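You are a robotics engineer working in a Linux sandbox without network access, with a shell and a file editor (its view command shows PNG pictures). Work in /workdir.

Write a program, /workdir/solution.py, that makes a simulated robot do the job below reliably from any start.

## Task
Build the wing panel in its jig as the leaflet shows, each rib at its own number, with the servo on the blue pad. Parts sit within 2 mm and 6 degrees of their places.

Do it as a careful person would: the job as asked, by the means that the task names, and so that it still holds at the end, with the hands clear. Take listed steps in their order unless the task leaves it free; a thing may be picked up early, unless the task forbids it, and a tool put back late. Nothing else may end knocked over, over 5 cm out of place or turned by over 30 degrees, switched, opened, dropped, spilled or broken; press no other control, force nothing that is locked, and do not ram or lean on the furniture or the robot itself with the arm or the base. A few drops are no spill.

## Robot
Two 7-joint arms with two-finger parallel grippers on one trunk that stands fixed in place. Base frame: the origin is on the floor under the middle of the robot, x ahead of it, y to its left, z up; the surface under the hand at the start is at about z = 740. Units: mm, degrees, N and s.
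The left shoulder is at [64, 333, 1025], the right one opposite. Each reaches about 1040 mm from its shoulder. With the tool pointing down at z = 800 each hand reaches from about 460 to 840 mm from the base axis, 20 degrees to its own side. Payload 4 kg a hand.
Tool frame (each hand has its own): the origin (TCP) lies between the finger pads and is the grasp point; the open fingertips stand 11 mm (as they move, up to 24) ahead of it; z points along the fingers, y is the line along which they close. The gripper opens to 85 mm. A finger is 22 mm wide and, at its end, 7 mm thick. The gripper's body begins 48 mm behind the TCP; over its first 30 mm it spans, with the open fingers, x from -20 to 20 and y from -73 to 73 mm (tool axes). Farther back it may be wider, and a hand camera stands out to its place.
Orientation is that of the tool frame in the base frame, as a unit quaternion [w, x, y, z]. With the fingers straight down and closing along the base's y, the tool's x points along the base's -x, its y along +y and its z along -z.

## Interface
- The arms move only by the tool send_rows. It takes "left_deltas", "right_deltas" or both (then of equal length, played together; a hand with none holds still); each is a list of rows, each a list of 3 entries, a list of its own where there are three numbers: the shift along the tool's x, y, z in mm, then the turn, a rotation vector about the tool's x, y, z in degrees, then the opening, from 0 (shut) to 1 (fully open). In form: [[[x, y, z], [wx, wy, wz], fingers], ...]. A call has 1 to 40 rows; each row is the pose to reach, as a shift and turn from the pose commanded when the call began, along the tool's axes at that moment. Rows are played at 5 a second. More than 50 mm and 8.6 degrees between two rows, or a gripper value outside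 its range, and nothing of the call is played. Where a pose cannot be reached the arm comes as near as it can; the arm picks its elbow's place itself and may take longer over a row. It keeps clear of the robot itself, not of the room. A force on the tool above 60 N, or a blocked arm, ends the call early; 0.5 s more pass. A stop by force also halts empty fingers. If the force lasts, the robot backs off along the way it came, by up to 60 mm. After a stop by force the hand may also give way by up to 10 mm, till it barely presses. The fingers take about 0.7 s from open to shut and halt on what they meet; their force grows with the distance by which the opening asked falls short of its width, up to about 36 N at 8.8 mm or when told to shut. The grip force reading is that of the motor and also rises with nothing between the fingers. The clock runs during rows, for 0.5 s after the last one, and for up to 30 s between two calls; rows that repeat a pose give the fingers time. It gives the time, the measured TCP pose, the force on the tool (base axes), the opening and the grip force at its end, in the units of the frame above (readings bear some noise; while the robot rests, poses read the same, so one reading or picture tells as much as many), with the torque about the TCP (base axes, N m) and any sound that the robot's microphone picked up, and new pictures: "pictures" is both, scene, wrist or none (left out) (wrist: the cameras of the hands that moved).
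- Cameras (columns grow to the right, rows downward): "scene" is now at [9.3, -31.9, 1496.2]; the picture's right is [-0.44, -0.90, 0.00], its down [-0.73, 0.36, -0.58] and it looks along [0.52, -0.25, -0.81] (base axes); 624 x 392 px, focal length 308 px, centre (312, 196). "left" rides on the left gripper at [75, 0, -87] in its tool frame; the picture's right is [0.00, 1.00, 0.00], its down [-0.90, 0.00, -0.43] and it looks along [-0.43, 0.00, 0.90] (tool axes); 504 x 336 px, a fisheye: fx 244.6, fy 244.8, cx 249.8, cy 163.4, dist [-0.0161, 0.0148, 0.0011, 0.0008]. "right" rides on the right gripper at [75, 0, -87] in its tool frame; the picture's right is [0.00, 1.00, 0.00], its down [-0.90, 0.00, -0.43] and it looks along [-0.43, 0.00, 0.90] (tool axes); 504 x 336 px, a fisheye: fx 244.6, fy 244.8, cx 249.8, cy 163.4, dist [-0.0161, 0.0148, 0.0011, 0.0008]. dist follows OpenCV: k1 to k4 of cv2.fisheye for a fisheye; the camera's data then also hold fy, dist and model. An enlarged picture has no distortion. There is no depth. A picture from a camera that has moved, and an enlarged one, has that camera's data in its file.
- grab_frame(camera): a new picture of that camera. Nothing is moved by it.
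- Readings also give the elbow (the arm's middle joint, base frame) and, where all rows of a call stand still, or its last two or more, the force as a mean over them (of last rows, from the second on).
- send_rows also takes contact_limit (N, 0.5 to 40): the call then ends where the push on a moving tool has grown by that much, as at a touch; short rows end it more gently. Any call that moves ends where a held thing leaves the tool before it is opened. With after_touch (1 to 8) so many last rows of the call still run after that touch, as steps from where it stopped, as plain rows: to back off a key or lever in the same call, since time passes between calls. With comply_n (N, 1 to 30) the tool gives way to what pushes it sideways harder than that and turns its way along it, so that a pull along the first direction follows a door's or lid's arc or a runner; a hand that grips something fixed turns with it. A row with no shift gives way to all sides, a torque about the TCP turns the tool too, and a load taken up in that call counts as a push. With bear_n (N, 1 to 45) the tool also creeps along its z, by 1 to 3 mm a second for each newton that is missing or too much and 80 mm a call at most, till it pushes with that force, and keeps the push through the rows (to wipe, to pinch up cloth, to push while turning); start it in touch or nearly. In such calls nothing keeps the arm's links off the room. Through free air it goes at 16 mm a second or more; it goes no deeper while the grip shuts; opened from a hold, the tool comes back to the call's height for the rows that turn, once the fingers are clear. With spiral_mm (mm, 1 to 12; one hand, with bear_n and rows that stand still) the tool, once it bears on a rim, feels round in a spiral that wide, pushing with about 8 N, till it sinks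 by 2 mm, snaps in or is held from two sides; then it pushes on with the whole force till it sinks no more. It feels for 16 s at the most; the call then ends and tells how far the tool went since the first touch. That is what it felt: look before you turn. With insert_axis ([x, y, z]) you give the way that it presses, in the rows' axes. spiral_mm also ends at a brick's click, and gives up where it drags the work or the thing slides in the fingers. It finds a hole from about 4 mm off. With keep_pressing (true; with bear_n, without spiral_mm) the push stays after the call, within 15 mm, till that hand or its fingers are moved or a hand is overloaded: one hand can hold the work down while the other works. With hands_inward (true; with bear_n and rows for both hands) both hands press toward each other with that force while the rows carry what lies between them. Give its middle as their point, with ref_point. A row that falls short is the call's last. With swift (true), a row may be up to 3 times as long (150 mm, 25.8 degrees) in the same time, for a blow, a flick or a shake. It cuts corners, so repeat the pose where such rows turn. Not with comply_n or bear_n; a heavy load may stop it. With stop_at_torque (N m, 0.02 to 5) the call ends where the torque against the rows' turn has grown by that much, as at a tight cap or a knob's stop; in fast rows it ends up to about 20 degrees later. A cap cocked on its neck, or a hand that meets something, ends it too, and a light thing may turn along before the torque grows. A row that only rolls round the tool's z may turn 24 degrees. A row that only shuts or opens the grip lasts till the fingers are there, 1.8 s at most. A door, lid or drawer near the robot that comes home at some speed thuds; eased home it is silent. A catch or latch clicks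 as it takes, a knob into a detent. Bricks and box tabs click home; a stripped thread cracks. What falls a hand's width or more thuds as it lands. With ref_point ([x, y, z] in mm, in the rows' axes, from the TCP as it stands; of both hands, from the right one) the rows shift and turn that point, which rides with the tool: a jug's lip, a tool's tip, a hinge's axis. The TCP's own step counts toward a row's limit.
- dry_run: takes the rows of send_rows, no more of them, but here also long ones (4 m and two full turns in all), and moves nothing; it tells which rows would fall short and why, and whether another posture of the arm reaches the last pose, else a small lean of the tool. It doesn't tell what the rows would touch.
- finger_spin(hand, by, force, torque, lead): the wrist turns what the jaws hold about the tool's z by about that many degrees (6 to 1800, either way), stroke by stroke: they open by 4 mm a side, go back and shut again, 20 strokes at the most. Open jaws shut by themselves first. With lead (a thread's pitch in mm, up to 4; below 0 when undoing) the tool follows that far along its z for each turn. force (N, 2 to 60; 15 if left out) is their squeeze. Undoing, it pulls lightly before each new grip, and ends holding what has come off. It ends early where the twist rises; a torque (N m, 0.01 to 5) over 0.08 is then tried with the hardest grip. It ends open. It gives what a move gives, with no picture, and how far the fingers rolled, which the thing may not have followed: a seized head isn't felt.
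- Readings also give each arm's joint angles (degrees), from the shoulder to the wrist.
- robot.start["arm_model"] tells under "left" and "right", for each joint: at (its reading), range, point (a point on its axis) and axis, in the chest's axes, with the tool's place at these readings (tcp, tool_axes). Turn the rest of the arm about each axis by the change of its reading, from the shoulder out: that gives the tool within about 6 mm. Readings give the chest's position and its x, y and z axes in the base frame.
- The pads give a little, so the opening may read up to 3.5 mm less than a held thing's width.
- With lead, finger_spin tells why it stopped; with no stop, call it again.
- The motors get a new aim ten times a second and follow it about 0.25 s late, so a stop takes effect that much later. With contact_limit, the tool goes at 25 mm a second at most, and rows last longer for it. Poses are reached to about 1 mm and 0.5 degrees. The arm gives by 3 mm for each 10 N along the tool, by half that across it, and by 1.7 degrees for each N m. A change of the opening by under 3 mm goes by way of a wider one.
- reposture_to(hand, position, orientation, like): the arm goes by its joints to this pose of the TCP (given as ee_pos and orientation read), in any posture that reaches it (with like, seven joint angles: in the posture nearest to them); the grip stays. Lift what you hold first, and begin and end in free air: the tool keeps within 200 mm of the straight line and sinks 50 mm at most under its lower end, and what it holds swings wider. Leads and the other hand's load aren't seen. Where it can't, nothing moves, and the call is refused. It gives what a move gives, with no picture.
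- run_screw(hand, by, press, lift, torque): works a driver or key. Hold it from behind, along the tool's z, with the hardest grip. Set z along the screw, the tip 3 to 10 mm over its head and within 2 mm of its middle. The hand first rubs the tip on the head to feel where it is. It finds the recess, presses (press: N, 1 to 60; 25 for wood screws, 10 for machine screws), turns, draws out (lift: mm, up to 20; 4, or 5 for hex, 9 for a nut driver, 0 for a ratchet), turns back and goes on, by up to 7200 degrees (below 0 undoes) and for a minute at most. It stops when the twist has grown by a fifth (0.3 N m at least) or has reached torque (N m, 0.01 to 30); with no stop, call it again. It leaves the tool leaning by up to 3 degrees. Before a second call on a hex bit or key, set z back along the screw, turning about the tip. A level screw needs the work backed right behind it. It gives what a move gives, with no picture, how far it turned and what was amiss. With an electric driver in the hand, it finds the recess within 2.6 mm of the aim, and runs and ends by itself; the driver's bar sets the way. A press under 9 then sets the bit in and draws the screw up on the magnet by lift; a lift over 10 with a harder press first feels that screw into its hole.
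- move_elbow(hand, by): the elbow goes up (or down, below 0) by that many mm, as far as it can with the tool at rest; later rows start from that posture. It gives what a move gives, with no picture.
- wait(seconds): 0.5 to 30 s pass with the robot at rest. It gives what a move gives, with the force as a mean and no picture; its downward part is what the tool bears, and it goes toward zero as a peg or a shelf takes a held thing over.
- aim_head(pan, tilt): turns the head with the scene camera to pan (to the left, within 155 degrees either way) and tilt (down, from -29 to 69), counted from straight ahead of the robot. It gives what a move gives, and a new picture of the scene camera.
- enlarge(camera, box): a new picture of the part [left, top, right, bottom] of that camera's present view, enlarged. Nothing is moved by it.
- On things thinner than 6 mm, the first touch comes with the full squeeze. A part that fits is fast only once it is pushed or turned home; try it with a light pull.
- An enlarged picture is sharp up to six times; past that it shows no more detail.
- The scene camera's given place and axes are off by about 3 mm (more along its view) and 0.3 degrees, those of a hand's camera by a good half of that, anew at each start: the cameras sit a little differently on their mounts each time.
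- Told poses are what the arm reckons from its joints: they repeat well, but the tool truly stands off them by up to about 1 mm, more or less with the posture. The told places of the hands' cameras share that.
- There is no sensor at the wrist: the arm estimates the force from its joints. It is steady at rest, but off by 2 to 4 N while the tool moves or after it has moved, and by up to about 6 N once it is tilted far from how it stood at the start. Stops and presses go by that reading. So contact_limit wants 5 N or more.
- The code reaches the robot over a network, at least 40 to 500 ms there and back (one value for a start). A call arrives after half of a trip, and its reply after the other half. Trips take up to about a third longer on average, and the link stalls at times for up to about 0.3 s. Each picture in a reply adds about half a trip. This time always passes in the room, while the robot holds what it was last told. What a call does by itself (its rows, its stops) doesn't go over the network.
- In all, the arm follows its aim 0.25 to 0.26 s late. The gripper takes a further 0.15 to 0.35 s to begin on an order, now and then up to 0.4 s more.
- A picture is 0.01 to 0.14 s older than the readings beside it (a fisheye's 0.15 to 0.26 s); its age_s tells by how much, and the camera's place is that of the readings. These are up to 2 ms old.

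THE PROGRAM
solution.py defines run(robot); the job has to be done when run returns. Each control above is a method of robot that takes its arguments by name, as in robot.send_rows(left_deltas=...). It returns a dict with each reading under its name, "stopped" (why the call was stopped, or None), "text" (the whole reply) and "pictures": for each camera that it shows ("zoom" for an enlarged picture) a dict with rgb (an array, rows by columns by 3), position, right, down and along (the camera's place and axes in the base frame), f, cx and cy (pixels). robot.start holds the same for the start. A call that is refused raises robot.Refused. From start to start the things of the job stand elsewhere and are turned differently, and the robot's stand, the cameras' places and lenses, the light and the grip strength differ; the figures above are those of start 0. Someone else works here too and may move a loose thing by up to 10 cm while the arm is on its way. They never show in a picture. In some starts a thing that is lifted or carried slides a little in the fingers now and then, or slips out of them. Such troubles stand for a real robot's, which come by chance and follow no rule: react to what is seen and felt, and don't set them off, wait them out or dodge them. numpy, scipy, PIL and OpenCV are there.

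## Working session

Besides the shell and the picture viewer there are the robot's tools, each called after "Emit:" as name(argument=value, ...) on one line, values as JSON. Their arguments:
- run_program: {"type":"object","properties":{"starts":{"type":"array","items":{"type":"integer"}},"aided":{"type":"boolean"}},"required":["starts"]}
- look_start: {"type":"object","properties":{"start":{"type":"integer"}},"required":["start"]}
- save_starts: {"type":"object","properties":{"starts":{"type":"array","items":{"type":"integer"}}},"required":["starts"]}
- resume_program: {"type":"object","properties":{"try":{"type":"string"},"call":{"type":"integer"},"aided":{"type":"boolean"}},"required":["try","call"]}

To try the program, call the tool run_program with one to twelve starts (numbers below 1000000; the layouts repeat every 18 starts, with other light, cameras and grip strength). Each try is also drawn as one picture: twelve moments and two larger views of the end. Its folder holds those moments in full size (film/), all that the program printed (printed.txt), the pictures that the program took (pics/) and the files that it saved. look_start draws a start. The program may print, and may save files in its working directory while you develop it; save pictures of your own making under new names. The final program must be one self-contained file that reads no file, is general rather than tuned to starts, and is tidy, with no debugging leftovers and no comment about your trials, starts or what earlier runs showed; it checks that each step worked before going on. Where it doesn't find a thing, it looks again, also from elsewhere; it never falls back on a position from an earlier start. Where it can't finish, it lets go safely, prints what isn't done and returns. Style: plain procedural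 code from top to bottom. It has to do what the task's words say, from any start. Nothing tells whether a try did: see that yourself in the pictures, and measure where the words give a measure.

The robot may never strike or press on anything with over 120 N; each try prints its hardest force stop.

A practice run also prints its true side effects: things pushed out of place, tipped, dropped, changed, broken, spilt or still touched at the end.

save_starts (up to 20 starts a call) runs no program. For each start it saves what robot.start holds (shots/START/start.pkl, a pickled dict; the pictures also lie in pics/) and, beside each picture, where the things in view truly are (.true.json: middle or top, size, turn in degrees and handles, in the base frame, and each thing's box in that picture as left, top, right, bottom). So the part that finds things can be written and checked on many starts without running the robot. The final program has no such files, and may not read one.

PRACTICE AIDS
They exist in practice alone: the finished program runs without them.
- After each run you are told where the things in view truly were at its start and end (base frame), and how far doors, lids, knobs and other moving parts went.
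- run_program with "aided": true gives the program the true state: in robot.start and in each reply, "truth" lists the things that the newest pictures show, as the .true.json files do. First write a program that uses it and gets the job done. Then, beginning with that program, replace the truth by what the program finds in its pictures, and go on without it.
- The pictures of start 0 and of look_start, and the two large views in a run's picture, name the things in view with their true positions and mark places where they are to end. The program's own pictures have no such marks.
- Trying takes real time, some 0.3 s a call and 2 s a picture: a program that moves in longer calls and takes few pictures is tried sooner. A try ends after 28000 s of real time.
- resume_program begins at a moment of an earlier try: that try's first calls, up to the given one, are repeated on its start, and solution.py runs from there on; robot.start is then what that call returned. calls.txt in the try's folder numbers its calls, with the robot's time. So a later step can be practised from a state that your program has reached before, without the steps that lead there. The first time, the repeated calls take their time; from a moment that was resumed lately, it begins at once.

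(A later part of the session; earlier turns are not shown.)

```bash
cd /workdir; cat src/g_search.py
```

```text
# ---------------------------------------------------------------- colours
# A tone is log(red / green), log(blue / green) and the log of the brightness, all three
# counted from the green mat. Each material has a line of tones between its shade and its light.

TONES = dict(mat=[(-0.05, -0.02, -0.6), (0.07, 0.02, 0.4)],
             grey=[(0.37, 0.13, 0.35), (0.39, 0.11, 1.3)],
             walnut=[(0.72, -0.35, -0.8), (0.58, 0.02, 0.4)],
             red=[(1.3, -0.15, -0.6), (1.0, 0.04, 0.45)],
             balsa=[(0.5, -0.2, 0.3), (0.45, -0.03, 1.1)],
             ply=[(0.6, -0.02, 0.25), (0.61, -0.27, -0.55), (0.52, -0.18, 0.3), (0.5, -0.14, 0.9)],
             spruce=[(0.57, -0.45, 0.2), (0.52, -0.28, 0.95)],
             carbon=[(0.34, 0.15, -0.9), (0.35, 0.15, 0.1)],
             teal=[(-0.1, 0.48, -0.6), (-0.29, 0.66, -0.15), (-0.28, 0.62, 0.55), (-0.15, 0.42, 0.8)])
TONE_SPREAD = dict(red=(0.17, 0.1, 0.2), teal=(0.06, 0.08, 0.25), walnut=(0.07, 0.1, 0.2), mat=(0.09, 0.06, 0.2))


def tones(view):
    if 'tones' not in view:
        red, green, blue = np.moveaxis(np.log(cv2.GaussianBlur(view['image'], (0, 0), 0.6) + 4), -1, 0)
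        tone = np.stack([red - green, blue - green, (red + green + blue) / 3], -1)
        mat = tone[(tone[..., 0] < -0.18) & (tone[..., 1] < -0.1) & (tone[..., 2] > 3.3)]
        view['tones'] = tone - np.median(mat, 0) if len(mat) > 1500 else None
    return view['tones']


def tone_distance(tone, colour):
    scale = np.array(TONE_SPREAD.get(colour, (0.055, 0.07, 0.2)))
    line = np.array(TONES[colour]) / scale
    distances = []
    for start, way in zip(line, np.diff(line, axis=0)):
        offsets = tone / scale - start
        distances.append(length(offsets - np.clip(offsets @ way / (way @ way), 0, 1)[..., None] * way))
    return np.min(distances, 0)


def looks_like(tone, colour):
    distance = tone_distance(tone, colour)
    return (distance < 2.6) & (distance < tone_distance(tone, 'mat')) & (distance < tone_distance(tone, 'grey'))


def colour_share(part, pose, views, others):
    """How much of the part's middle, where it shows, has the part's colour."""
    points, found = apply(pose, part['core']), []
    for view in views:
        pixels = project(view, points)
        shown = in_picture(view, pixels) & ~hidden(view['pose'][:3, 3], points, view['hands'] + others, 0.5)
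        if tones(view) is not None:
            found += list(looks_like(sample(tones(view), pixels[shown]), part['colour']))
    return np.mean(found) if found else 0.6


def lengthwise(cell, part, pose, views):
    """The pose of a plain strip, slid along itself to where its colour ends in the views.
    If an end is seen enlarged, its edges have the last word."""
    in_holders = part['kind'] == 'edge' and length(pose[:3, 3] - nearest_goal(cell, part, pose)[:3, 3]) < 20
    if part['kind'] not in ('top', 'edge') or in_holders:
        return pose
    others, steps = placed(cell, [part]), np.linspace(-50, 25, 376)
    inner = steps < -25.1
    slides, sharp = steps[~inner], []
    score = -(slides / 15) ** 2
    for view, end in product(views, (-1, 1)):
        eye = view['pose'][:3, 3]
        sight = (end * SPAN / 2, 0, 0) - apply(inverse(pose), eye)
        overhang = max(0, end * sight[0]) / np.max(np.abs(sight[1:]) * 2 / part['size'][1:])
        points = apply(pose, np.outer(end * (SPAN / 2 + overhang + steps), (1, 0, 0)))
        pixels = project(view, points)
        shown = in_picture(view, pixels) & ~hidden(eye, points, others + view['hands'], 0.5)
        if np.sum(shown & inner) > 25 and abs(sight[0]) < 0.85 * length(sight):
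            red, green, blue = np.log(sample(view['image'], pixels) + 15).T
            tone = np.c_[red - green, blue - green, 0.35 * green]
            unlike = np.sum((tone - np.median(tone[shown & inner], 0)) ** 2, 1)
            sharpness = min(4, length(pixels[-1] - pixels[0]) / np.ptp(steps))
            score += 0.2 * sharpness ** 2 * np.cumsum(shown * (0.5 - unlike / (unlike + 0.15 ** 2)))[~inner][::end]
            sharp += [view] * int(sharpness > 2.2 and shown[np.abs(steps) < 3].all())
    weights = np.exp(3 * (score - score.max()))
    slide = weights @ slides / weights.sum()
    if not sharp:
        return pose @ shift(slide * (abs(slide) > 5), 0, 0)
    fits = [fit(part, pose @ shift(step, 0, 0), spread((2.5, 0.1, 0.1), 0.02, pose), sharp, others)
            for step in {0, slide * (abs(slide) > 2.5)}]
    return max(fits, key=lambda found: found['count'] * (found['share'] - 0.5))['pose']


# ---------------------------------------------------------------- searching

def blind_spots(view, things):
    """The pixels that show one of the things."""
    mask = np.zeros(view['image'].shape[:2], np.uint8)
    for thing in things:
        for solid in thing.get('masks', thing['solids']):
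            size = solid['high'] - solid['low']
            axis = np.argmax(size)
            count = int(size[axis] / 25) + 1
            steps = (CORNERS + np.arange(count)[:, None, None] * np.eye(3)[axis]) / np.insert([1, 1], axis, count)
            pieces = apply(thing['pose'] @ solid['pose'], solid['low'] + steps * size)
            ahead = ((pieces - view['pose'][:3, 3]) @ view['pose'][:3, 2]).min(1) > 0
            for piece in project(view, pieces[ahead]):
                cv2.fillConvexPoly(mask, cv2.convexHull(piece.astype(np.int32)), 1)
    return cv2.dilate(mask, np.ones((5, 5), np.uint8))


def coloured_points(cell, part, views, middle):
    """Points around middle (jig axes) that show the part's colour from several sides
    and belong to nothing known."""
    steps = np.arange(-260, 260, 2.0)
    points = np.stack(np.meshgrid(middle[0] + steps, middle[1] + steps, np.arange(TABLE + 2, 48, 2.5)), -1).reshape(-1, 3)
    points = points[(points[:, 2] > ground_height(points) + 1) & (ground_height(points) > -100) & (points[:, 0] < 340)]
    points = apply(cell['jig']['pose'], points[box_distances(*KEEP_OUT, points).min(0) > 0])
    votes = np.zeros((len(points), 2))
    for view in views[::-1]:
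        if tones(view) is None or view['dist'] is None:
            continue
        seeing = blind_spots(view, placed(cell, [part]) + view['hands']) == 0
        like = (looks_like(tones(view), part['colour']) & (seeing | (part['colour'] == 'teal'))).astype(np.float32)
        pixels = project(view, points)
        shown = in_picture(view, pixels) & (length(points - view['pose'][:3, 3]) < 450)
        found = sample(np.dstack([cv2.dilate(like, np.ones((2, 2))), seeing]).astype(np.float32), pixels + 0.5)
        votes += shown[:, None] * np.c_[found[:, 0] > 0.4, (found[:, 0] <= 0.4) & (found[:, 1] > 0.9)]
        keep = votes[:, 1] <= 1 + votes[:, 0] / 2
        points, votes = points[keep], votes[keep]
    off_pad = cKDTree(core_of(cell['jig'])).query(points)[0] > 6
    return points[off_pad & (votes[:, 0] >= 2) & (votes[:, 0] >= 3 * votes[:, 1])]


def line_guesses(part, points):
    """Poses that lay the part's length along rows of the points, the fullest row first."""
    span, radius = part['size'][0], max(3.0, part['size'][1:].max() / 3)
    points = points[RANDOM.permutation(len(points))[:4000]]
    guesses = []
    for _ in range(3):
        if len(points) < 15:
            break
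        first, second = points[RANDOM.integers(len(points), size=(2, 20000))]
        gaps = length(second - first)
        pairs = np.nonzero((gaps > 0.3 * span) & (gaps < span) & (np.abs(second - first)[:, 2] < 0.5 * gaps))[0]
        best, row = 0, None
        for pair in pairs[:700]:
            offsets = points - (first[pair] + second[pair]) / 2
            along = offsets @ unit(second[pair] - first[pair])
            near = (np.sum(offsets ** 2, 1) - along ** 2 < radius ** 2) & (np.abs(along) < span - gaps[pair] / 2)
            score = len(np.unique(along[near] // 8)) * 8 / span + 0.05 * np.log(near.sum())
            if score > best:
                best, row = score, near
        if best < 0.55:
            break
        middle = points[row].mean(0)
        way = np.linalg.svd(points[row] - middle, full_matrices=False)[2][0]
        ends = np.percentile((points[row] - middle) @ way, [1, 99])
        slack = max(0, span - np.ptp(ends)) / 2
        for slide in (-slack, 0, slack) if slack > 12 else [0]:
            guesses.append(line_pose(middle + (ends.mean() + slide) * way, way))
        offsets = (points - middle - np.outer((points - middle) @ way, way)) * (1, 1, 0.3)
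        points = points[(length(offsets) > 1.5 * radius) | (np.abs((points - middle) @ way) > span / 2 + 10)]
    return guesses


def blob_guesses(points):
    """An upright pose at the thickest cluster of the points."""
    points = points[RANDOM.permutation(len(points))[:1500]]
    if len(points) < 20:
        return []
    near = length(points[:, None] - points) < 16
    return [shift(points[near[np.argmax(near.sum(1))]].mean(0) - 2 * UP)]


def attitudes(part, pose):
    """The ways in which the part may lie along the line of a pose."""
    if part['kind'] == 'servo':
        leans = [np.eye(4)] + [yaw(way) @ pitch(tilt) @ yaw(-way) for tilt in (32, 64) for way in range(0, 360, 60)]
        return [shift(pose[:3, 3]) @ lean @ yaw(angle) @ part['side'] for lean in leans for angle in range(0, 180, 30)]
    ends = END_FOR_END if part['kind'] in ('rib', 'edge') else END_FOR_END[:1]
    angles = dict(top=(0, 45), edge=(0, 90, 180, 270)).get(part['kind'], (0, 45, 90, 180, 270, 315))
    return [level_line(pose) @ end @ roll(angle) for end in ends for angle in angles]


def resting(cell, part, pose):
    """The pose near this one in which the part would lie still on the ground or on the rests."""
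    jig = cell['jig']
    local = inverse(jig['pose']) @ pose
    heading, face = shift(local[:3, 3]) @ yaw(bearing(local[:3, 0])), roll(90 * np.round(roll_of(local) / 90))
    points, slopes = apply(heading @ face, part['edges'][:, 0]), np.linspace(-0.2, 0.2, 401)
    lifts = np.max(ground_height(points, jig['floors']) - points[:, 2] - slopes[:, None] * part['edges'][:, 0, 0], 1)
    best = np.argmin(lifts)
    return jig['pose'] @ raised(heading, lifts[best]) @ pitch(-np.degrees(np.arctan(slopes[best]))) @ face


def match(cell, part, guess, views, shifts, rolling=12.0):
    """Fit the part to the views. The score favours a part that lies still and upright where no other one is."""
    others, rest = placed(cell, [part]), resting(cell, part, guess)
    shifts = (0.2, *shifts[1:]) if part['kind'] == 'top' else shifts
    tipping, turning = np.degrees(np.array(shifts[:0:-1]) / max(part['size'][0] / 2, 25))
    taken = cKDTree(np.concatenate([core_of(other) for other in others]))
    starts = [(guess, spread(shifts, (rolling, tipping, turning), level_line(guess)))]
    if 1 < apart(part, guess, rest) < 3 * shifts[2] + 2:
        starts.append((rest, spread((*shifts[:2], 0.3), (1, 0.15, turning), level_line(rest))))
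    fits = [fit(part, start, doubt, views, others) for start, doubt in starts]
    for found in fits:
        rest = resting(cell, part, found['pose'])
        still = apart(part, found['pose'], rest) < 2.6
        points = apply(inverse(cell['jig']['pose']) @ found['pose'], part['edges'][:, 0])
        sunk = max(0, np.max(ground_height(points) - points[:, 2]) - 2.5)
        upright = max((found['pose'] @ alike)[2, 2] for alike in part['alike'])
        toppled = (1 - upright) * (0.05 if part['kind'] == 'edge' else 0.02)
        found['share'] -= max(0, np.mean(taken.query(core_of(part, found['pose']))[0] < 3.3) - 0.3)
        found['colour'] = colour_share(part, found['pose'], views, others)
        score = found['share'] * min(1, found['count'] / 40) - 0.05 * (not still) - 0.03 * sunk - toppled
        found.update(part=part, pose=rest if still else found['pose'],
                     score=score * (0.6 + 0.4 * min(1, found['colour'] / 0.6)))
    return max(fits, key=lambda found: found['score'])


def best_match(cell, candidates, views, shifts):
    return max((match(cell, part, guess, views, shifts) for part, guess in candidates),
               key=lambda found: found['score'], default=dict(score=0.0))


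def identify(cell, parts, pose, views):
    """Which of the parts lies along the pose, where along it and which side up."""
    found = best_match(cell, [(part, guess) for part in parts for guess in attitudes(part, pose)], views, (5, 5, 5))
    reach = int(found['part']['size'][0] / 34)
    slides = [(found['part'], found['pose'] @ shift(12 * step, 0, 0)) for step in range(-reach, reach + 1)]
    pose = best_match(cell, slides, views, (5, 1.5, 1.5))['pose']
    for _ in range(3):
        pose = lengthwise(cell, found['part'], pose, views)
    return best_match(cell, [(part, guess) for part in parts for guess in attitudes(part, pose)], views, (3, 2, 2))


def close_views(cell, part, pose):
    """Views and enlargements of the part from both sides."""
    along, views = pose[:3, 0], []
    across = unit(np.cross(along, UP))
    reach, long = min(part['size'][0] / 2, 85) + 12, part['size'][0] == SPAN
    for side in (-1, 1):
        middle = pose[:3, 3] + 112 * long * side * along
        slant = side * (0.5 * across - 0.3 * long * along)
        for view in look(cell, (middle + pose[:3, 3]) / 2, slant[:2], along, 200):
            views += [view, zoom(cell, 'right', view, [middle - reach * along, middle + reach * along])]
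    return views


def forget(part):
    if part['pose'] is not None:
        part.update(last=part['pose'], pose=None)


def confirm(cell, part, views, doubt=2.0, needed=0.66):
    """Refine the pose of a part where the views show it; forget it where they show that it has gone."""
    found = match(cell, part, part['pose'], views, (doubt, doubt, doubt), 3.0) if views else dict(count=0)
    if found['count'] < 40:
        return False
    forget(part)
    if found['colour'] > 0.1 and found['share'] + min(found['colour'], 0.4) / 2 > needed:
        part['pose'] = lengthwise(cell, part, found['pose'], views)
    return part['pose'] is not None


def look_round(cell, middle):
    """Views of a place (jig axes) from four sides; parts that have gone from there are forgotten.
    A part that was seen home from close by stays so unless these views clearly show otherwise,
    and so does a comb under ribs that are home."""
    target, views = apply(cell['jig']['pose'], [*middle, -10]), []
    for slant in ((0.45, 0), (0, 0.45), (-0.35, 0), (0, -0.45)):
        views += look(cell, target, slant, distance=250)
    for part in placed(cell)[1:]:
        before, home = part['pose'], seated(cell, part)
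        pinned = part['kind'] == 'comb' and any(seated(cell, rib) for rib in cell['parts'] if rib['kind'] == 'rib')
        if length(before[:2, 3] - target[:2]) < 170 and not (home and pinned):
            confirm(cell, part, views, 1.2, 0.55 if home else 0.66)
            if home and seated(cell, part, slack=1.0):
                part['pose'] = before
    return views


def promise(part, found):
    """How much a rough match is worth a close look: less far from where the part was, and where it was sought before."""
    middle = found['pose'][:3, 3]
    visits = sum(length(middle - place) < 40 for place in part['sought'])
    return found['score'] - length(middle - part['last'][:3, 3]) / 2000 - 0.15 * visits


def search_at(cell, part, middle, views):
    """Whether the part shows around a place. Other lost parts that turn up are noted too."""
    best = dict(score=0.0)
    for _ in range(4):
        points = coloured_points(cell, part, views, middle)
        guesses = blob_guesses(points) if part['kind'] == 'servo' else line_guesses(part, points)
        near = [view for view in views if view['dist'] is not None][-5:]
        roughs = [match(cell, part, pose, near, (4, 3, 4)) for guess in guesses for pose in attitudes(part, guess)[::2]]
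        rough = max((found for found in roughs if found['score'] > 0.25), key=partial(promise, part), default=None)
        if rough is None:
            break
        part['sought'].append(rough['pose'][:3, 3])
        close = close_views(cell, part, rough['pose'])
        if not close:
            continue
        views += close
        lost = [other for other in cell['parts'] if other['pose'] is None
                and (other['kind'], other['colour']) == (part['kind'], part['colour'])]
        found = identify(cell, lost, rough['pose'], close + near[-2:])
        if found['score'] > 0.58:
            found['part']['pose'] = found['pose']
        if part['pose'] is not None:
            return True
        if found['part'] is part and found['score'] > best['score']:
            best = found
    if best['score'] > 0.47:
        part['pose'] = best['pose']
    return part['pose'] is not None


def search(cell, part):
    """Look for a lost part, first around where it was last and then all over the bench."""
    last = np.clip(apply(inverse(cell['jig']['pose']), part['last'][:3, 3])[:2], (-120, -520), (110, 340))
    places = [(20, y) for y in (-700, -500, -300, -100, 100, 320)] + [(-120, y) for y in (-350, -100, 150)]
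    views = []
    for middle in [last] + sorted(places, key=lambda place: length(place - last)):
        views += look_round(cell, middle)
        for face in part['faces']:
            part.update(face)
            if search_at(cell, part, middle, views):
                return True
    return False
```

```bash
cd /workdir; cat src/h_grasp.py
```

```text
# ---------------------------------------------------------------- choosing a grip
# A grip is the pose of the part in the axes of the tool that holds it.

UNFIT = 15.0


def held_at(grip):
    """How far along the part from its middle the pads are."""
    return apply(inverse(grip), [0, 0, 20])[0]


def seat_cost(cell, part, goal, grip, width, obstacles):
    """How awkward it is for the right hand to set the part down at the goal with this grip."""
    tool = goal @ inverse(grip)
    if (abs(held_at(grip)) > 0.3 * part['size'][0] + 5 or tool[2, 2] > -0.75 or abs(tool[2, 1]) > 0.15
            or not all(reachable(cell, 'right', raised(tool, z)) for z in (0, 35))):
        return UNFIT
    room = min(clearance(cell, tool, width + 3, obstacles))
    return abs(wrap(bearing(tool[:3, 0]) - 60)) / 150 + max(0, 2 - room) if room > 0.3 else UNFIT


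def goal_for(cell, part, grip, width, obstacles):
    """The cost and the pose of the best way to set the part in its place with this grip."""
    goals = [cell['jig']['pose'] @ part['place'] @ alike for alike in part['alike']]
    return min(((seat_cost(cell, part, goal, grip, width, obstacles), goal) for goal in goals), key=lambda way: way[0])


def grasp_options(part):
    """Ways to take the part from above, the plainest first."""
    half, bulk = part['size'][0] / 2, part['size'][1:].max()
    best_spot = 68 - half if part['kind'] == 'rib' else 0
    spots = best_spot + np.arange(-20, 21) * (5.0 if part['kind'] == 'rib' else 9.5)
    spots = [0.0] if part['kind'] == 'servo' else spots[np.abs(spots) < half]
    bites = {part['bite'], 4.5 if part['kind'] in ('rib', 'comb') else part['bite']}
    options = []
    for quarter in (0, 90, 180, 270):
        slope = wrap(roll_of(part['pose']) + quarter)
        for lean in {0, round(slope / 2), round(slope)}:
            slack = slope - lean
            if abs(lean) < 48 and abs(slack) < (46 if part['kind'] == 'top' else 28):
                cost = abs(lean) / 10 + abs(slack) * bulk / 150
                options += [(cost + abs(spot - best_spot) / 30 + abs(tilt) / 9 + (part['bite'] - bite) / 2,
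                             quarter, slack, spot, heading, tilt, bite)
                            for spot in spots for heading in (0, 180) for bite in bites
                            for tilt in (-30, -20, -10, 0, 8, 16, 24, 34, 46)]
    return sorted(options)


def grasp_poses(part, quarter, slack, spot, heading, tilt, bite):
    """The tool's pose, the part's pose once the pads have squared it up, the room that it
    takes between them and how much of its lower side they cover."""
    near = part['handle'][np.abs(part['handle'][:, 0] - spot) < 11]
    seen, squared = apply(roll(slack - quarter), near), apply(roll(-quarter), near)
    middle, span = (seen.min(0) + seen.max(0)) / 2, np.ptp(seen[:, 1])
    depth = max(seen[:, 2].min() - (2.5 if part['kind'] == 'edge' else 1.0), seen[:, 2].max() - bite)
    shoulder = min(seen[side * (seen[:, 1] - middle[1]) > span / 2 - 1.5, 2].max() for side in (-1, 1))
    width, frame = part.get('width', np.ptp(squared[:, 1])), part['pose'] @ roll(quarter - slack)
    tool = frame @ shift(spot, middle[1], depth) @ pointing(heading, tilt) @ shift(0, 0, -fingertip(width))
    held = frame @ shift((middle - (squared.min(0) + squared.max(0)) / 2) * (0, 1, 1)) @ roll(-quarter)
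    return dict(tool=tool, held=held, width=width, span=span,
                bite=shoulder - depth + 11 * abs(np.sin(np.radians(tilt))))


def plan_grasp(cell, part, more=()):
    """The best way for the right hand to take the part; None if there is no room for the fingers."""
    others = obstacle_points(placed(cell, part.get('strips', [part])))
    around = np.concatenate([others, obstacle_points([part, *more])])
    around = around[length(around - part['pose'][:3, 3]) < part['size'][0] / 2 + 220]
    best = None
    for cost, *option in grasp_options(part):
        if best is not None and cost >= best['cost']:
            break
        grasp = grasp_poses(part, *option)
        if grasp['tool'][2, 2] > -0.6 or not all(
                reachable(cell, 'right', grasp['tool'] @ shift(0, 0, z)) for z in (0, -45)):
            continue
        floor = clearance(cell, grasp['tool'], grasp['width'], around[:0])[1]
        lift = max(0, -floor)
        tool, bite = raised(grasp['tool'], lift), grasp['bite'] - lift
        if bite < 1.7:
            continue
        room, opening = max((min(3.5, clearance(cell, tool, grasp['span'] + spare, around)[0]) + spare / 100,
                             grasp['span'] + spare) for spare in (12, 8, 4.5))
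        if room < 0.8 or clearance(cell, tool, grasp['width'], others)[0] < 0.3:
            continue
        grip = inverse(tool) @ grasp['held']
        cost += max(0, 3 - room) + max(0, 3.5 - bite) + max(0, lift - 3) / 2 + abs(twist(cell, 'right', tool)) / 150
        cost += goal_for(cell, part, grip, grasp['width'], others)[0]
        cost += 6 * sum(length(tried[:3, 3] - tool[:3, 3]) + length(turn_of(inverse(tried) @ tool)) < 18
                        for tried in part['tried'])
        if best is None or cost < best['cost']:
            best = dict(grasp, cost=cost, tool=tool, grip=grip, bite=bite, opening=opening, grounded=floor < 0.8)
    return best


# ---------------------------------------------------------------- taking and carrying

def holding(cell, hand):
    return cell[hand]['opening'] == 0 and finger_gap(cell, hand) > 1.2


def let_go(cell, hand, opening, back=45.0):
    set_fingers(cell, hand, opening)
    move(cell, hand, cell[hand]['aim'] @ shift(0, 0, -back), step=15)


def take(cell, hand, grasp):
    """Go in along the fingers from the pose before the grasp and shut them; gives the grip."""
    tool, grounded = grasp['tool'], grasp['grounded']
    move(cell, hand, tool @ shift(0, 0, -24), step=15)
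    stopped = creep(cell, hand, raised(tool, -4 * grounded), limit=6 if grounded else 8)
    sunk = (inverse(tool) @ tool_pose(cell, hand))[2, 3]
    if stopped and -sunk > max(3, grasp['bite'] - 5):
        let_go(cell, hand, grasp['opening'])
        raise Setback('the fingers met something')
    if stopped and grounded:
        move(cell, hand, raised(cell[hand]['aim'], -1.2))
    set_fingers(cell, hand, 0)
    if not max(1.2, grasp['width'] - 3.8) < finger_gap(cell, hand) < grasp['width'] + 1.8:
        let_go(cell, hand, grasp['opening'])
        raise Setback('the fingers missed it')
    return grasp['grip'] if grounded and sunk > -3 else shift(0, 0, -sunk) @ grasp['grip']


def pick(cell, part, grasp):
    """Look at the part once more from just above it, and take it with the right hand."""
    part['tried'].append(grasp['tool'])
    if not travel(cell, grasp['tool'] @ shift(0, 0, -45), grasp['opening']):
        raise Setback('the hand did not get there')
    turns = np.degrees(2 / part['size'][0])
    found = fit(part, part['pose'], spread((1, 1.5, 0.7), (1, turns / 2, 2 * turns), level_line(part['pose'])),
                [snap(cell, 'right')], placed(cell, [part]))
    error = inverse(grasp['tool']) @ found['pose'] @ inverse(part['pose']) @ grasp['tool']
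    forget(part)
    if found['count'] > 12 and found['share'] < 0.4:
        raise Setback('it has moved')
    part['grip'] = take(cell, 'right', dict(grasp, tool=grasp['tool'] @ shift(0, error[1, 3], 0)))


def check_hold(cell, part):
    part['last'] = tool_pose(cell, 'right') @ part['grip']
    if not holding(cell, 'right'):
        part['grip'] = None
        raise Setback('it slipped out of the fingers')


def haul(cell, part, pose, step=35.0):
    """Move the held part to a pose."""
    stopped = move(cell, 'right', pose @ inverse(part['grip']), step=step, load=part['grip'][:3, 3])
    check_hold(cell, part)
    if stopped:
        raise Setback('it did not get through')


def aloft(cell, part, pose):
    """The pose, raised if need be so that the part passes over everything."""
    top = obstacle_points(placed(cell, [part]))[:, 2].max()
    return raised(pose, max(0, top + 12 - apply(pose, part['edges'][:, 0])[:, 2].min()))


def carry(cell, part, pose):
    """Lift the held part, draw it away from the leaflet and take it to above the pose."""
    now = aloft(cell, part, cell['right']['aim'] @ part['grip'])
    haul(cell, part, now, step=12)
    beyond = apply(inverse(cell['jig']['pose']), now[:3, 3])[0] + part['size'][0] / 2 - 205
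    if beyond > 0:
        haul(cell, part, shift(-beyond * cell['jig']['pose'][:3, 0]) @ now)
    haul(cell, part, aloft(cell, part, pose))


def measure_held(cell, part, tool, grip, views, unsure):
    """The grip of a tool on the part, refined from views."""
    pose = tool @ grip
    axes = np.c_[pose[:3, 0], tool[:3, 1], np.cross(pose[:3, 0], tool[:3, 1])]
    sliding = unsure * dict(top=0.1, comb=2, edge=2).get(part['kind'], 1)
    tipping = np.degrees(3 * unsure / part['size'][0])
    for scale in (1, 9):
        doubt = scale * spread((sliding, 0.7, unsure), (0.6, tipping, 0.35), axes)
        found = fit(part, pose, doubt, views, placed(cell, [part]), pivot=apply(tool, [0, 0, 18]), tries=150)
        if found['count'] < 25:
            return grip
        if found['share'] > 0.5:
            return inverse(tool) @ found['pose']
    raise Setback('it does not show in the fingers')


# ---------------------------------------------------------------- gripping anew

def level_quarter(line, grip):
    """The quarter turns of a part about the line that bring the tool holding it nearest to upright."""
    return min((0, 90, 180, 270), key=lambda angle: (line @ roll(angle) @ inverse(grip))[2, 2])


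def spare_places(cell, part):
    """Poses where the held part can be laid: on free rests, the widest first, or on free and level ground.
    A pair of strips goes along the rests' outer edge, so that one stays there and the other slips down beside them."""
    jig, face = cell['jig']['pose'], roll(level_quarter(np.eye(4), part['grip']))
    now, width, paired = inverse(jig) @ part['last'], np.ptp(apply(face, part['handle'])[:, 1]), part['kind'] == 'pair'
    taken = cKDTree(apply(inverse(jig), obstacle_points(placed(cell, [part])))[:, :2])
    for host, end in product(sorted(cell['parts'], key=lambda host: -host['size'][1]), END_FOR_END):
        pose = jig @ host['rack'] @ shift(0, (host['size'][1] / 2 + 4.7) * paired, 0) @ end @ face
        suits = host['size'][0] == part['size'][0] and (paired or host['size'][1] > width - 0.1) and part['kind'] != 'servo'
        if suits and all(gap_between(part, pose, other) > 14 for other in placed(cell, [part])[1:]):
            yield resting(cell, part, pose)
    spots = [(np.hypot(x - now[0, 3], y - now[1, 3]) + abs(wrap(angle - bearing(now[:3, 0]))) + abs(y) / 3, x, y, angle)
             for x in range(-120, 130, 20) for y in range(-700, 420, 12) for angle in (0, 90, 180, 270)]
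    for _, x, y, angle in sorted(spots):
        pose = shift(x, y, 0) @ yaw(angle) @ face
        points = apply(pose, part['edges'][::3, 0])
        ground = ground_height(np.concatenate([points + (8, 8, 0), points - (8, 8, 0)]))
        if (np.ptp(ground) == 0 and ground[0] in (MAT, TABLE) and points[:, 0].max() < 215
                and taken.query(points[:, :2])[0].min() > 22):
            yield jig @ raised(pose, ground[0] - points[:, 2].min())


def put_aside(cell, part, wanted=None):
    """Lay the held part down where it is easy to take again, and well away from a wanted one."""
    check_hold(cell, part)
    obstacles, opening = obstacle_points(placed(cell, [part])), finger_gap(cell, 'right') + 8
    for pose in spare_places(cell, part):
        tool = pose @ inverse(part['grip'])
        if (all(reachable(cell, 'right', raised(tool, z)) for z in (0, 70))
                and clearance(cell, tool, opening, obstacles)[0] > 2
                and (wanted is None or wanted['pose'] is None or gap_between(part, pose, wanted) > 50)):
            carry(cell, part, pose)
            haul(cell, part, raised(pose, 14), step=15)
            creep(cell, 'right', raised(tool, -6), limit=6)
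            part.update(pose=pose, grip=None)
            let_go(cell, 'right', opening)
            return
    raise Setback('there is no room to lay it down')


def lay_down(cell, hand):
    """Let whatever the hand holds down till it touches, and release it there."""
    creep(cell, hand, raised(cell[hand]['aim'], BENCH + 15 - cell[hand]['aim'][2, 3]), limit=6)
    let_go(cell, hand, finger_gap(cell, hand) + 10)


def plan_turnover(cell, part):
    """Where the right hand offers the part, by how much it lies over there, and how the
    left hand holds one end of it."""
    half = part['size'][0] / 2
    for end in sorted((-1, 1), key=lambda end: end * held_at(part['grip'])):
        stub = part['handle'][end * part['handle'][:, 0] > half - 18]
        tips = np.r_[end * (half - 18), (stub.min(0) + stub.max(0))[1:] / 2]
        hold = shift(tips) @ yaw(90 - 90 * end) @ pitch(-90) @ shift(0, 0, -fingertip(5))
        for x, y in ((20, 215), (20, 130), (-40, 215), (80, 130), (20, 300), (20, 40)):
            line = cell['jig']['pose'] @ shift(x, y, 0) @ yaw(90 * end) @ pitch(-30 * end)
            quarter = level_quarter(line, part['grip'])
            offered = raised(aloft(cell, part, line @ roll(quarter)), 25)
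            poses = dict(right=offered @ inverse(part['grip']), left=offered @ hold @ yaw(end * quarter))
            if half - end * held_at(part['grip']) > 50 and all(
                    reachable(cell, hand, pose @ shift(0, 0, z)) for hand, pose in poses.items() for z in (0, -50)):
                return offered, end * quarter, hold, np.ptp(stub[:, 1])
    raise Setback('the left hand cannot reach it')


def pass_to_left(cell, part, hold, width):
    """The left hand, from just before its hold on the part, takes it from the right; gives the new grip."""
    check_hold(cell, part)
    grip = take(cell, 'left', dict(tool=part['last'] @ hold, grip=inverse(hold), width=width,
                                   bite=0, opening=width + 26, grounded=False))
    part['grip'] = None
    let_go(cell, 'right', finger_gap(cell, 'right') + 14, back=60)
    return grip


def stand_up(cell, servo):
    """Pass the servo, which was taken on its back, to the left hand, which stands it on the mat."""
    jig, width = cell['jig']['pose'], 16.2
    hold = pointing(0) @ shift(0, 0, 1 - fingertip(width))
    offered = shift(480, jig[1, 3] + 280, BENCH + 230) @ pointing(-90, 90) @ inverse(hold)
    if (offered @ inverse(servo['grip']))[2, 0] < 0:
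        offered, hold = offered @ yaw(180), yaw(180) @ hold
    carry(cell, servo, shift(offered[:3, 3] - servo['last'][:3, 3]) @ servo['last'])
    haul(cell, servo, offered)
    move(cell, 'left', offered @ hold @ shift(0, 0, -50), opening=width + 26)
    grip = pass_to_left(cell, servo, hold, width)
    servo.update(servo['faces'][0])
    travel(cell, jig @ shift(0, -150, 220) @ pointing(0), 85)
    move(cell, 'left', jig @ shift(5, 300, 50) @ pointing(-90))
    lay_down(cell, 'left')
    servo['pose'] = resting(cell, servo, tool_pose(cell, 'left') @ grip)


def turn_over(cell, part):
    """Pass a part that lies on its side or back to the left hand, which rolls it upright,
    and take it again."""
    offered, angle, hold, width = plan_turnover(cell, part)
    carry(cell, part, offered)
    move(cell, 'left', offered @ hold @ yaw(angle) @ shift(0, 0, -50), opening=width + 26)
    views = [snap(cell, 'left'), snap(cell, 'right')]
    part['grip'] = measure_held(cell, part, tool_pose(cell, 'right'), part['grip'], views, 2.0)
    joint = cell['reply']['left_joint angles'][6]
    first, last = min(((last - angle + whole, last) for last in (0, 180, -180) for whole in (0, 360, -360)),
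                      key=lambda rolls: np.abs(np.add(rolls, joint)).max() + abs(rolls[1]) / 20)
    roll_hand(cell, 'left', first)
    grip = pass_to_left(cell, part, hold @ yaw(last), width)
    roll_hand(cell, 'left', last - first)
    for _ in range(3):
        tool, views = tool_pose(cell, 'left'), [snap(cell, 'left'), snap(cell, 'right')]
        if not holding(cell, 'left'):
            raise Setback('it slipped out of the left hand')
        part['pose'] = tool @ measure_held(cell, part, tool, grip, views, 2.0)
        grasp = plan_grasp(cell, part, [dict(body('hand', gripper(tool, width + 20)['solids']), pose=tool)])
        if grasp is None:
            break
        try:
            pick(cell, part, grasp)
        except Setback:
            continue
        let_go(cell, 'left', width + 20, back=60)
        park_left(cell)
        return
    raise Setback('the right hand could not take it back')
```

```bash
cd /workdir; cat src/i_seat.py src/k_run.py
```

```text
# ---------------------------------------------------------------- setting a part in the jig

ENTRY = dict(comb=7.0, edge=6.0, rib=13.0, servo=19.0, top=5.5)
RETRIES = [(0, 0), (0, 0), (0.35, 0.4), (-0.35, -0.4), (0.35, -0.5), (-0.35, 0.5)]


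def nearest_goal(cell, part, pose):
    goals = [cell['jig']['pose'] @ part['place'] @ alike for alike in part['alike']]
    return min(goals, key=lambda goal: length(turn_of(inverse(goal) @ pose)))


def heights(cell, part, pose):
    """How far the points along the middle of the part are above their seat."""
    return (core_of(part, pose) - core_of(part, nearest_goal(cell, part, pose)))[:, 2]


def seated(cell, part, slack=0.0):
    pose = part['pose']
    if pose is None:
        return False
    goal = nearest_goal(cell, part, pose)
    askew = part['size'][0] < SPAN and length(turn_of(inverse(goal) @ pose)) > 5 + 3 * slack
    return (length(pose[:3, 3] - goal[:3, 3]) < 1.6 + slack and apart(part, pose, goal) < 3 + slack
            and heights(cell, part, pose).max() < 1.6 + slack and not askew)


def watch(cell, part):
    """Bring the left hand's camera to where it sees the part's place from the side."""
    jig = cell['jig']['pose']
    x, y, _ = part['place'][:3, 3]
    if part['size'][0] == SPAN:
        sides = (max(x - 190, -150), x - 125, min(x + 130, 145), x - 60)
        poses = [jig @ camera_at([side, 270, 210], -90, 50) for side in sides]
    else:
        poses = [jig @ camera_at([30, max(250, y + 260), 200], -90, 65)]
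    move(cell, 'left', next((pose for pose in poses if reachable(cell, 'left', pose)), poses[-1]), opening=85)
    view = snap(cell, 'left')
    found = fit_jig(cell, view, spread(3, 0.4))
    if found['share'] > 0.45:
        correction, tool = jig @ inverse(found['pose']), tool_pose(cell, 'left')
        cell['left']['mount'] = inverse(tool) @ correction @ tool @ cell['left']['mount']
        view['pose'] = correction @ view['pose']
    cell['watch'] = view


def both_views(cell, part, pose):
    """The right hand's view, and the left hand's enlargements of the part and of a strip's near end."""
    points, views = apply(pose, part['edges'][:, 0]), [snap(cell, 'right')]
    margins = np.array([(0, 0, 8), (0, 0, -35), (12, 12, 0), (-12, -12, 0)])[:, None]
    views.append(zoom(cell, 'left', cell['watch'], (points + margins).reshape(-1, 3)))
    if part['size'][0] == SPAN:
        end = np.sign(pose[1, 0]) * np.array([[SPAN / 2 - 45, 0, 0], [SPAN / 2 + 25, 0, 0]])
        views.append(zoom(cell, 'left', cell['watch'], apply(pose, end)))
    return [anchor(cell, view) for view in views]


def measure_in_right(cell, part, unsure):
    """Refine the grip of the right hand; gives the pose of the part."""
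    check_hold(cell, part)
    tool, views = tool_pose(cell, 'right'), both_views(cell, part, part['last'])
    pose = lengthwise(cell, part, tool @ measure_held(cell, part, tool, part['grip'], views, unsure), views)
    part['grip'] = inverse(tool) @ pose
    return pose


def lower(cell, part, goal):
    """Line the held part up above its seat and let it down till it bears; whether it is home.
    A rib keeps a little behind its place until its nose has passed the leading edge.
    The front stringer is not pressed, since the ribs would tip about the dark comb."""
    along, entry = cell['jig']['pose'][:3, 0] * (part['kind'] == 'rib'), ENTRY[part['kind']]
    deepest = -0.5 if part['name'] == 'front stringer' else -6.0
    for _ in range(3):
        haul(cell, part, shift(0.5 * along) @ raised(goal, entry + 3), step=10)
        before = part['grip']
        measure_in_right(cell, part, 0.8)
        if apart(part, part['grip'], before) < 0.6:
            break
    path = [shift(np.interp(z, (6.5, 8.5), (-0.15, 0.5)) * along + z * UP) @ goal @ inverse(part['grip'])
            for z in np.linspace(entry + 1.5, deepest, int((entry - deepest) / 1.4) + 2)]
    follow(cell, 'right', path, contact_limit=10)
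    above = heights(cell, part, measure_in_right(cell, part, 1.0))
    return -3 < above.min() < 0.9 and above.max() < 2.4


def bring_in_servo(cell, part, goal):
    """Take the servo from the front to above the pad with its tray across two ribs, which would catch it."""
    jig = cell['jig']['pose']
    across = min((goal @ yaw(angle) for angle in (90, -90)),
                 key=lambda pose: abs(twist(cell, 'right', pose @ inverse(part['grip']))))
    if apply(inverse(jig), cell['right']['aim'][:3, 3])[0] < -70:
        carry(cell, part, shift(-140 * jig[:3, 0]) @ across)
        haul(cell, part, aloft(cell, part, across))


def seat(cell, part):
    """Carry the held part to its place, set it in and let go; whether the grip allowed that."""
    obstacles, width = obstacle_points(placed(cell, [part])), finger_gap(cell, 'right')
    cost, goal = goal_for(cell, part, part['grip'], width, obstacles)
    if cost == UNFIT:
        return False
    if part['kind'] == 'servo':
        bring_in_servo(cell, part, goal)
    carry(cell, part, raised(goal, ENTRY[part['kind']] + 8))
    watch(cell, part)
    measure_in_right(cell, part, 2.0)
    for x, y in RETRIES:
        if seat_cost(cell, part, goal, part['grip'], width - 2, obstacles) == UNFIT:
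            return False
        if lower(cell, part, shift(cell['jig']['pose'][:3, :3] @ (x, y, 0)) @ goal):
            break
        haul(cell, part, raised(part['last'], ENTRY[part['kind']]), step=5)
    else:
        raise Setback('it does not go in')
    part.update(pose=tool_pose(cell, 'right') @ part['grip'], grip=None)
    let_go(cell, 'right', width + 4.5, back=50)
    confirm(cell, part, both_views(cell, part, part['pose']), 1.0)
    return True

# ---------------------------------------------------------------- what is in the way

def lies_on(other, part):
    offsets = core_of(other)[:, None] - core_of(part)
    crossing = length(offsets[..., :2]) < 4
    return crossing.any() and offsets[crossing][:, 2].mean() > 1.5


def uppermost(cell, part):
    """The part itself if it can be lifted, or else the top one of those that lie on it."""
    for _ in cell['parts']:
        part = next((other for other in placed(cell, [part])[:0:-1] if lies_on(other, part)), part)
    return part


def intruder(cell, part):
    """A later part that lies across this one's place."""
    later = cell['parts'][[other is part for other in cell['parts']].index(True) + 1:]
    goal = cell['jig']['pose'] @ part['place']
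    return next((other for other in later if other['pose'] is not None and gap_between(part, goal, other) < 4), None)


def neighbour(cell, part):
    """The nearest part that could be in the way of the fingers."""
    gaps = [(gap_between(part, part['pose'], other) + 15 * seated(cell, other), other)
            for other in placed(cell, [part])[1:]]
    return min(gaps + [(40, None)], key=lambda pair: pair[0])[1]


def pair_of(cell, part, other):
    """Two loose strips as one thing, if they lie so close along each other that no finger goes between them."""
    if other is None or seated(cell, other) or min(part['size'][0], other['size'][0]) < SPAN:
        return None
    pose = line_pose((part['pose'][:3, 3] + other['pose'][:3, 3]) / 2, part['pose'][:3, 0])
    solids = [dict(strip['solids'][0], pose=inverse(pose) @ strip['pose']) for strip in (part, other)]
    pair, handles = body('pair', solids), [edge_points(solid, 2)[:, 0] for solid in solids]
    sizes = np.array([np.ptp(handle[np.abs(handle[:, 0]) < 11], axis=0) for handle in handles])
    if np.any(pair['size'] > (SPAN + 60, sizes[:, 1].sum() + 16, sizes[:, 2].max() + 4)):
        return None
    return dict(part, kind='pair', strips=[part, other], pose=pose, solids=solids, edges=pair['edges'],
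                handle=np.concatenate(handles), width=sizes[:, 1].sum())


# ---------------------------------------------------------------- the job

TRIES = 10


def make_cell(robot):
    parts = make_parts()
    cell = dict(robot=robot, reply=robot.start, jig=make_jig(parts), parts=parts)
    for hand in ('left', 'right'):
        shoulder = np.add(robot.start['arm_model'][hand]['point'][1], robot.start['chest position'])
        cell[hand] = dict(aim=told_pose(robot.start, hand), opening=85.0, shoulder=shoulder, mount=np.eye(4))
    return cell


def survey(cell):
    """See which parts are on their rests; the others count as lost."""
    jig, views = cell['jig']['pose'], []
    for x, y, slant in ((10, 320, (0, 0.4)), (10, 320, (0, -0.3)), (20, -320, (0, 0.3)), (20, -320, (0, -0.4))):
        views += look(cell, apply(jig, [x, y, 0]), slant, jig[:3, 0])
    for part in cell['parts']:
        part['last'] = part['pose'] = jig @ part['rack']
    for part in cell['parts']:
        if (part['kind'] == 'servo' or not confirm(cell, part, views, 1.0)
                or length(part['pose'][:3, 3] - part['last'][:3, 3]) > 3.5):
            part['pose'] = None


def inspect(cell):
    """Look the jig and the wing over; what has shifted is measured anew or counts as lost."""
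    jig, before = cell['jig'], cell['jig']['pose']
    travel(cell, before @ camera_at([70, 0, 250], 0, 12), 85)
    found = fit(jig, before, spread((5, 5, 0.5), (0.1, 0.1, 1)), [snap(cell, 'right')], placed(cell)[1:])
    if found['share'] > 0.5:
        jig['pose'] = found['pose']
    else:
        find_jig(cell)
    moved = inverse(before) @ jig['pose']
    moved = shift(*moved[:2, 3], 0) @ yaw(bearing(moved[:3, 0]))
    jig['pose'] = before @ moved if length(moved[:2, 3]) + 4 * length(turn_of(moved)) > 3 else before
    for part in placed(cell)[1:]:
        part['pose'] = jig['pose'] @ inverse(before) @ part['pose']
    look_round(cell, (30, 0))


def locate(cell, part):
    """Make sure that the part is still where it was, and measure it from two sides.
    Its height is only right if both views are anchored to the jig, or neither."""
    pose = part['pose']
    across = unit(np.cross(pose[:3, 0], UP))[:2]
    views = [view for side in (-0.35, 0.35) for view in look(cell, pose[:3, 3], side * across, pose[:3, 0], 190)]
    if not all('plain' in view for view in views):
        views = [view.get('plain', view) for view in views]
    if not confirm(cell, part, views):
        forget(part)
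        raise Setback('it has moved')
    part['sought'].clear()


def fetch(cell, part):
    """Take the part, or else move what has to be moved before it; gives the one that is now held."""
    first = uppermost(cell, intruder(cell, part) or part)
    for _ in range(2):
        if first is not part:
            locate(cell, first)
        grasp, other = plan_grasp(cell, first), neighbour(cell, first)
        pair = pair_of(cell, first, other) if grasp is None or grasp['cost'] > UNFIT else None
        both = None if pair is None else plan_grasp(cell, pair)
        if both is not None:
            forget(first)
            forget(other)
            first, grasp = pair, both
        if grasp is not None:
            pick(cell, first, grasp)
            return first
        first = uppermost(cell, other or first)
    forget(part)
    raise Setback('there is no room for the fingers')


def advance(cell, part):
    """Set the part in its place, or else do what has to come before that."""
    park_left(cell)
    locate(cell, part)
    if seated(cell, part):
        return
    held = fetch(cell, part)
    if held is part and min((part['grip'] @ alike)[2, 2] for alike in part['alike']) > -0.5:
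        if part['kind'] == 'servo':
            return stand_up(cell, part)
        turn_over(cell, part)
    if not (held is part and seat(cell, part)):
        park_left(cell)
        put_aside(cell, held, part)


def free_hands(cell):
    """Lay down whatever the hands still hold."""
    if holding(cell, 'left'):
        lay_down(cell, 'left')
    park_left(cell)
    for part in cell['parts']:
        if part['grip'] is not None:
            try:
                put_aside(cell, part)
            except Setback:
                part['grip'] = None
    if holding(cell, 'right'):
        lay_down(cell, 'right')


def build(cell):
    """Find what is lost and work on the first part that is not in its place, until a last
    look shows them all there or the tries are used up."""
    tries, searches, setbacks, troubled, inspected = Counter(), Counter(), 0, False, False
    while setbacks < 3 * TRIES:
        lost = next((part for part in cell['parts'] if part['pose'] is None and searches[part['name']] < TRIES), None)
        part = next((part for part in cell['parts'] if not seated(cell, part)), None)
        try:
            if troubled or (part is None and not inspected):
                troubled, inspected = False, True
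                free_hands(cell)
                inspect(cell)
            elif lost is not None:
                searches[lost['name']] += 1 if search(cell, lost) else TRIES / 2
            elif part is None or part['pose'] is None or tries[part['name']] == TRIES:
                return
            else:
                tries[part['name']] += 1
                inspected = False
                advance(cell, part)
        except (Setback, cell['robot'].Refused) as trouble:
            print(f"{part['name'] if part else 'last look'}: {trouble}")
            setbacks, troubled = setbacks + 1, True


def run(robot):
    cell = make_cell(robot)
    try:
        park_left(cell)
        if find_jig(cell) and calibrate(cell):
            survey(cell)
            build(cell)
            free_hands(cell)
            travel(cell, cell['jig']['pose'] @ shift(0, -150, 220) @ pointing(0), 85)
        else:
            print('The jig was not found.')
    except robot.Refused as refusal:
        print(refusal)
    missing = [part['name'] for part in cell['parts'] if not seated(cell, part)]
    print('Not done, out of place: ' + ', '.join(missing) if missing else 'The wing panel is built.')
```

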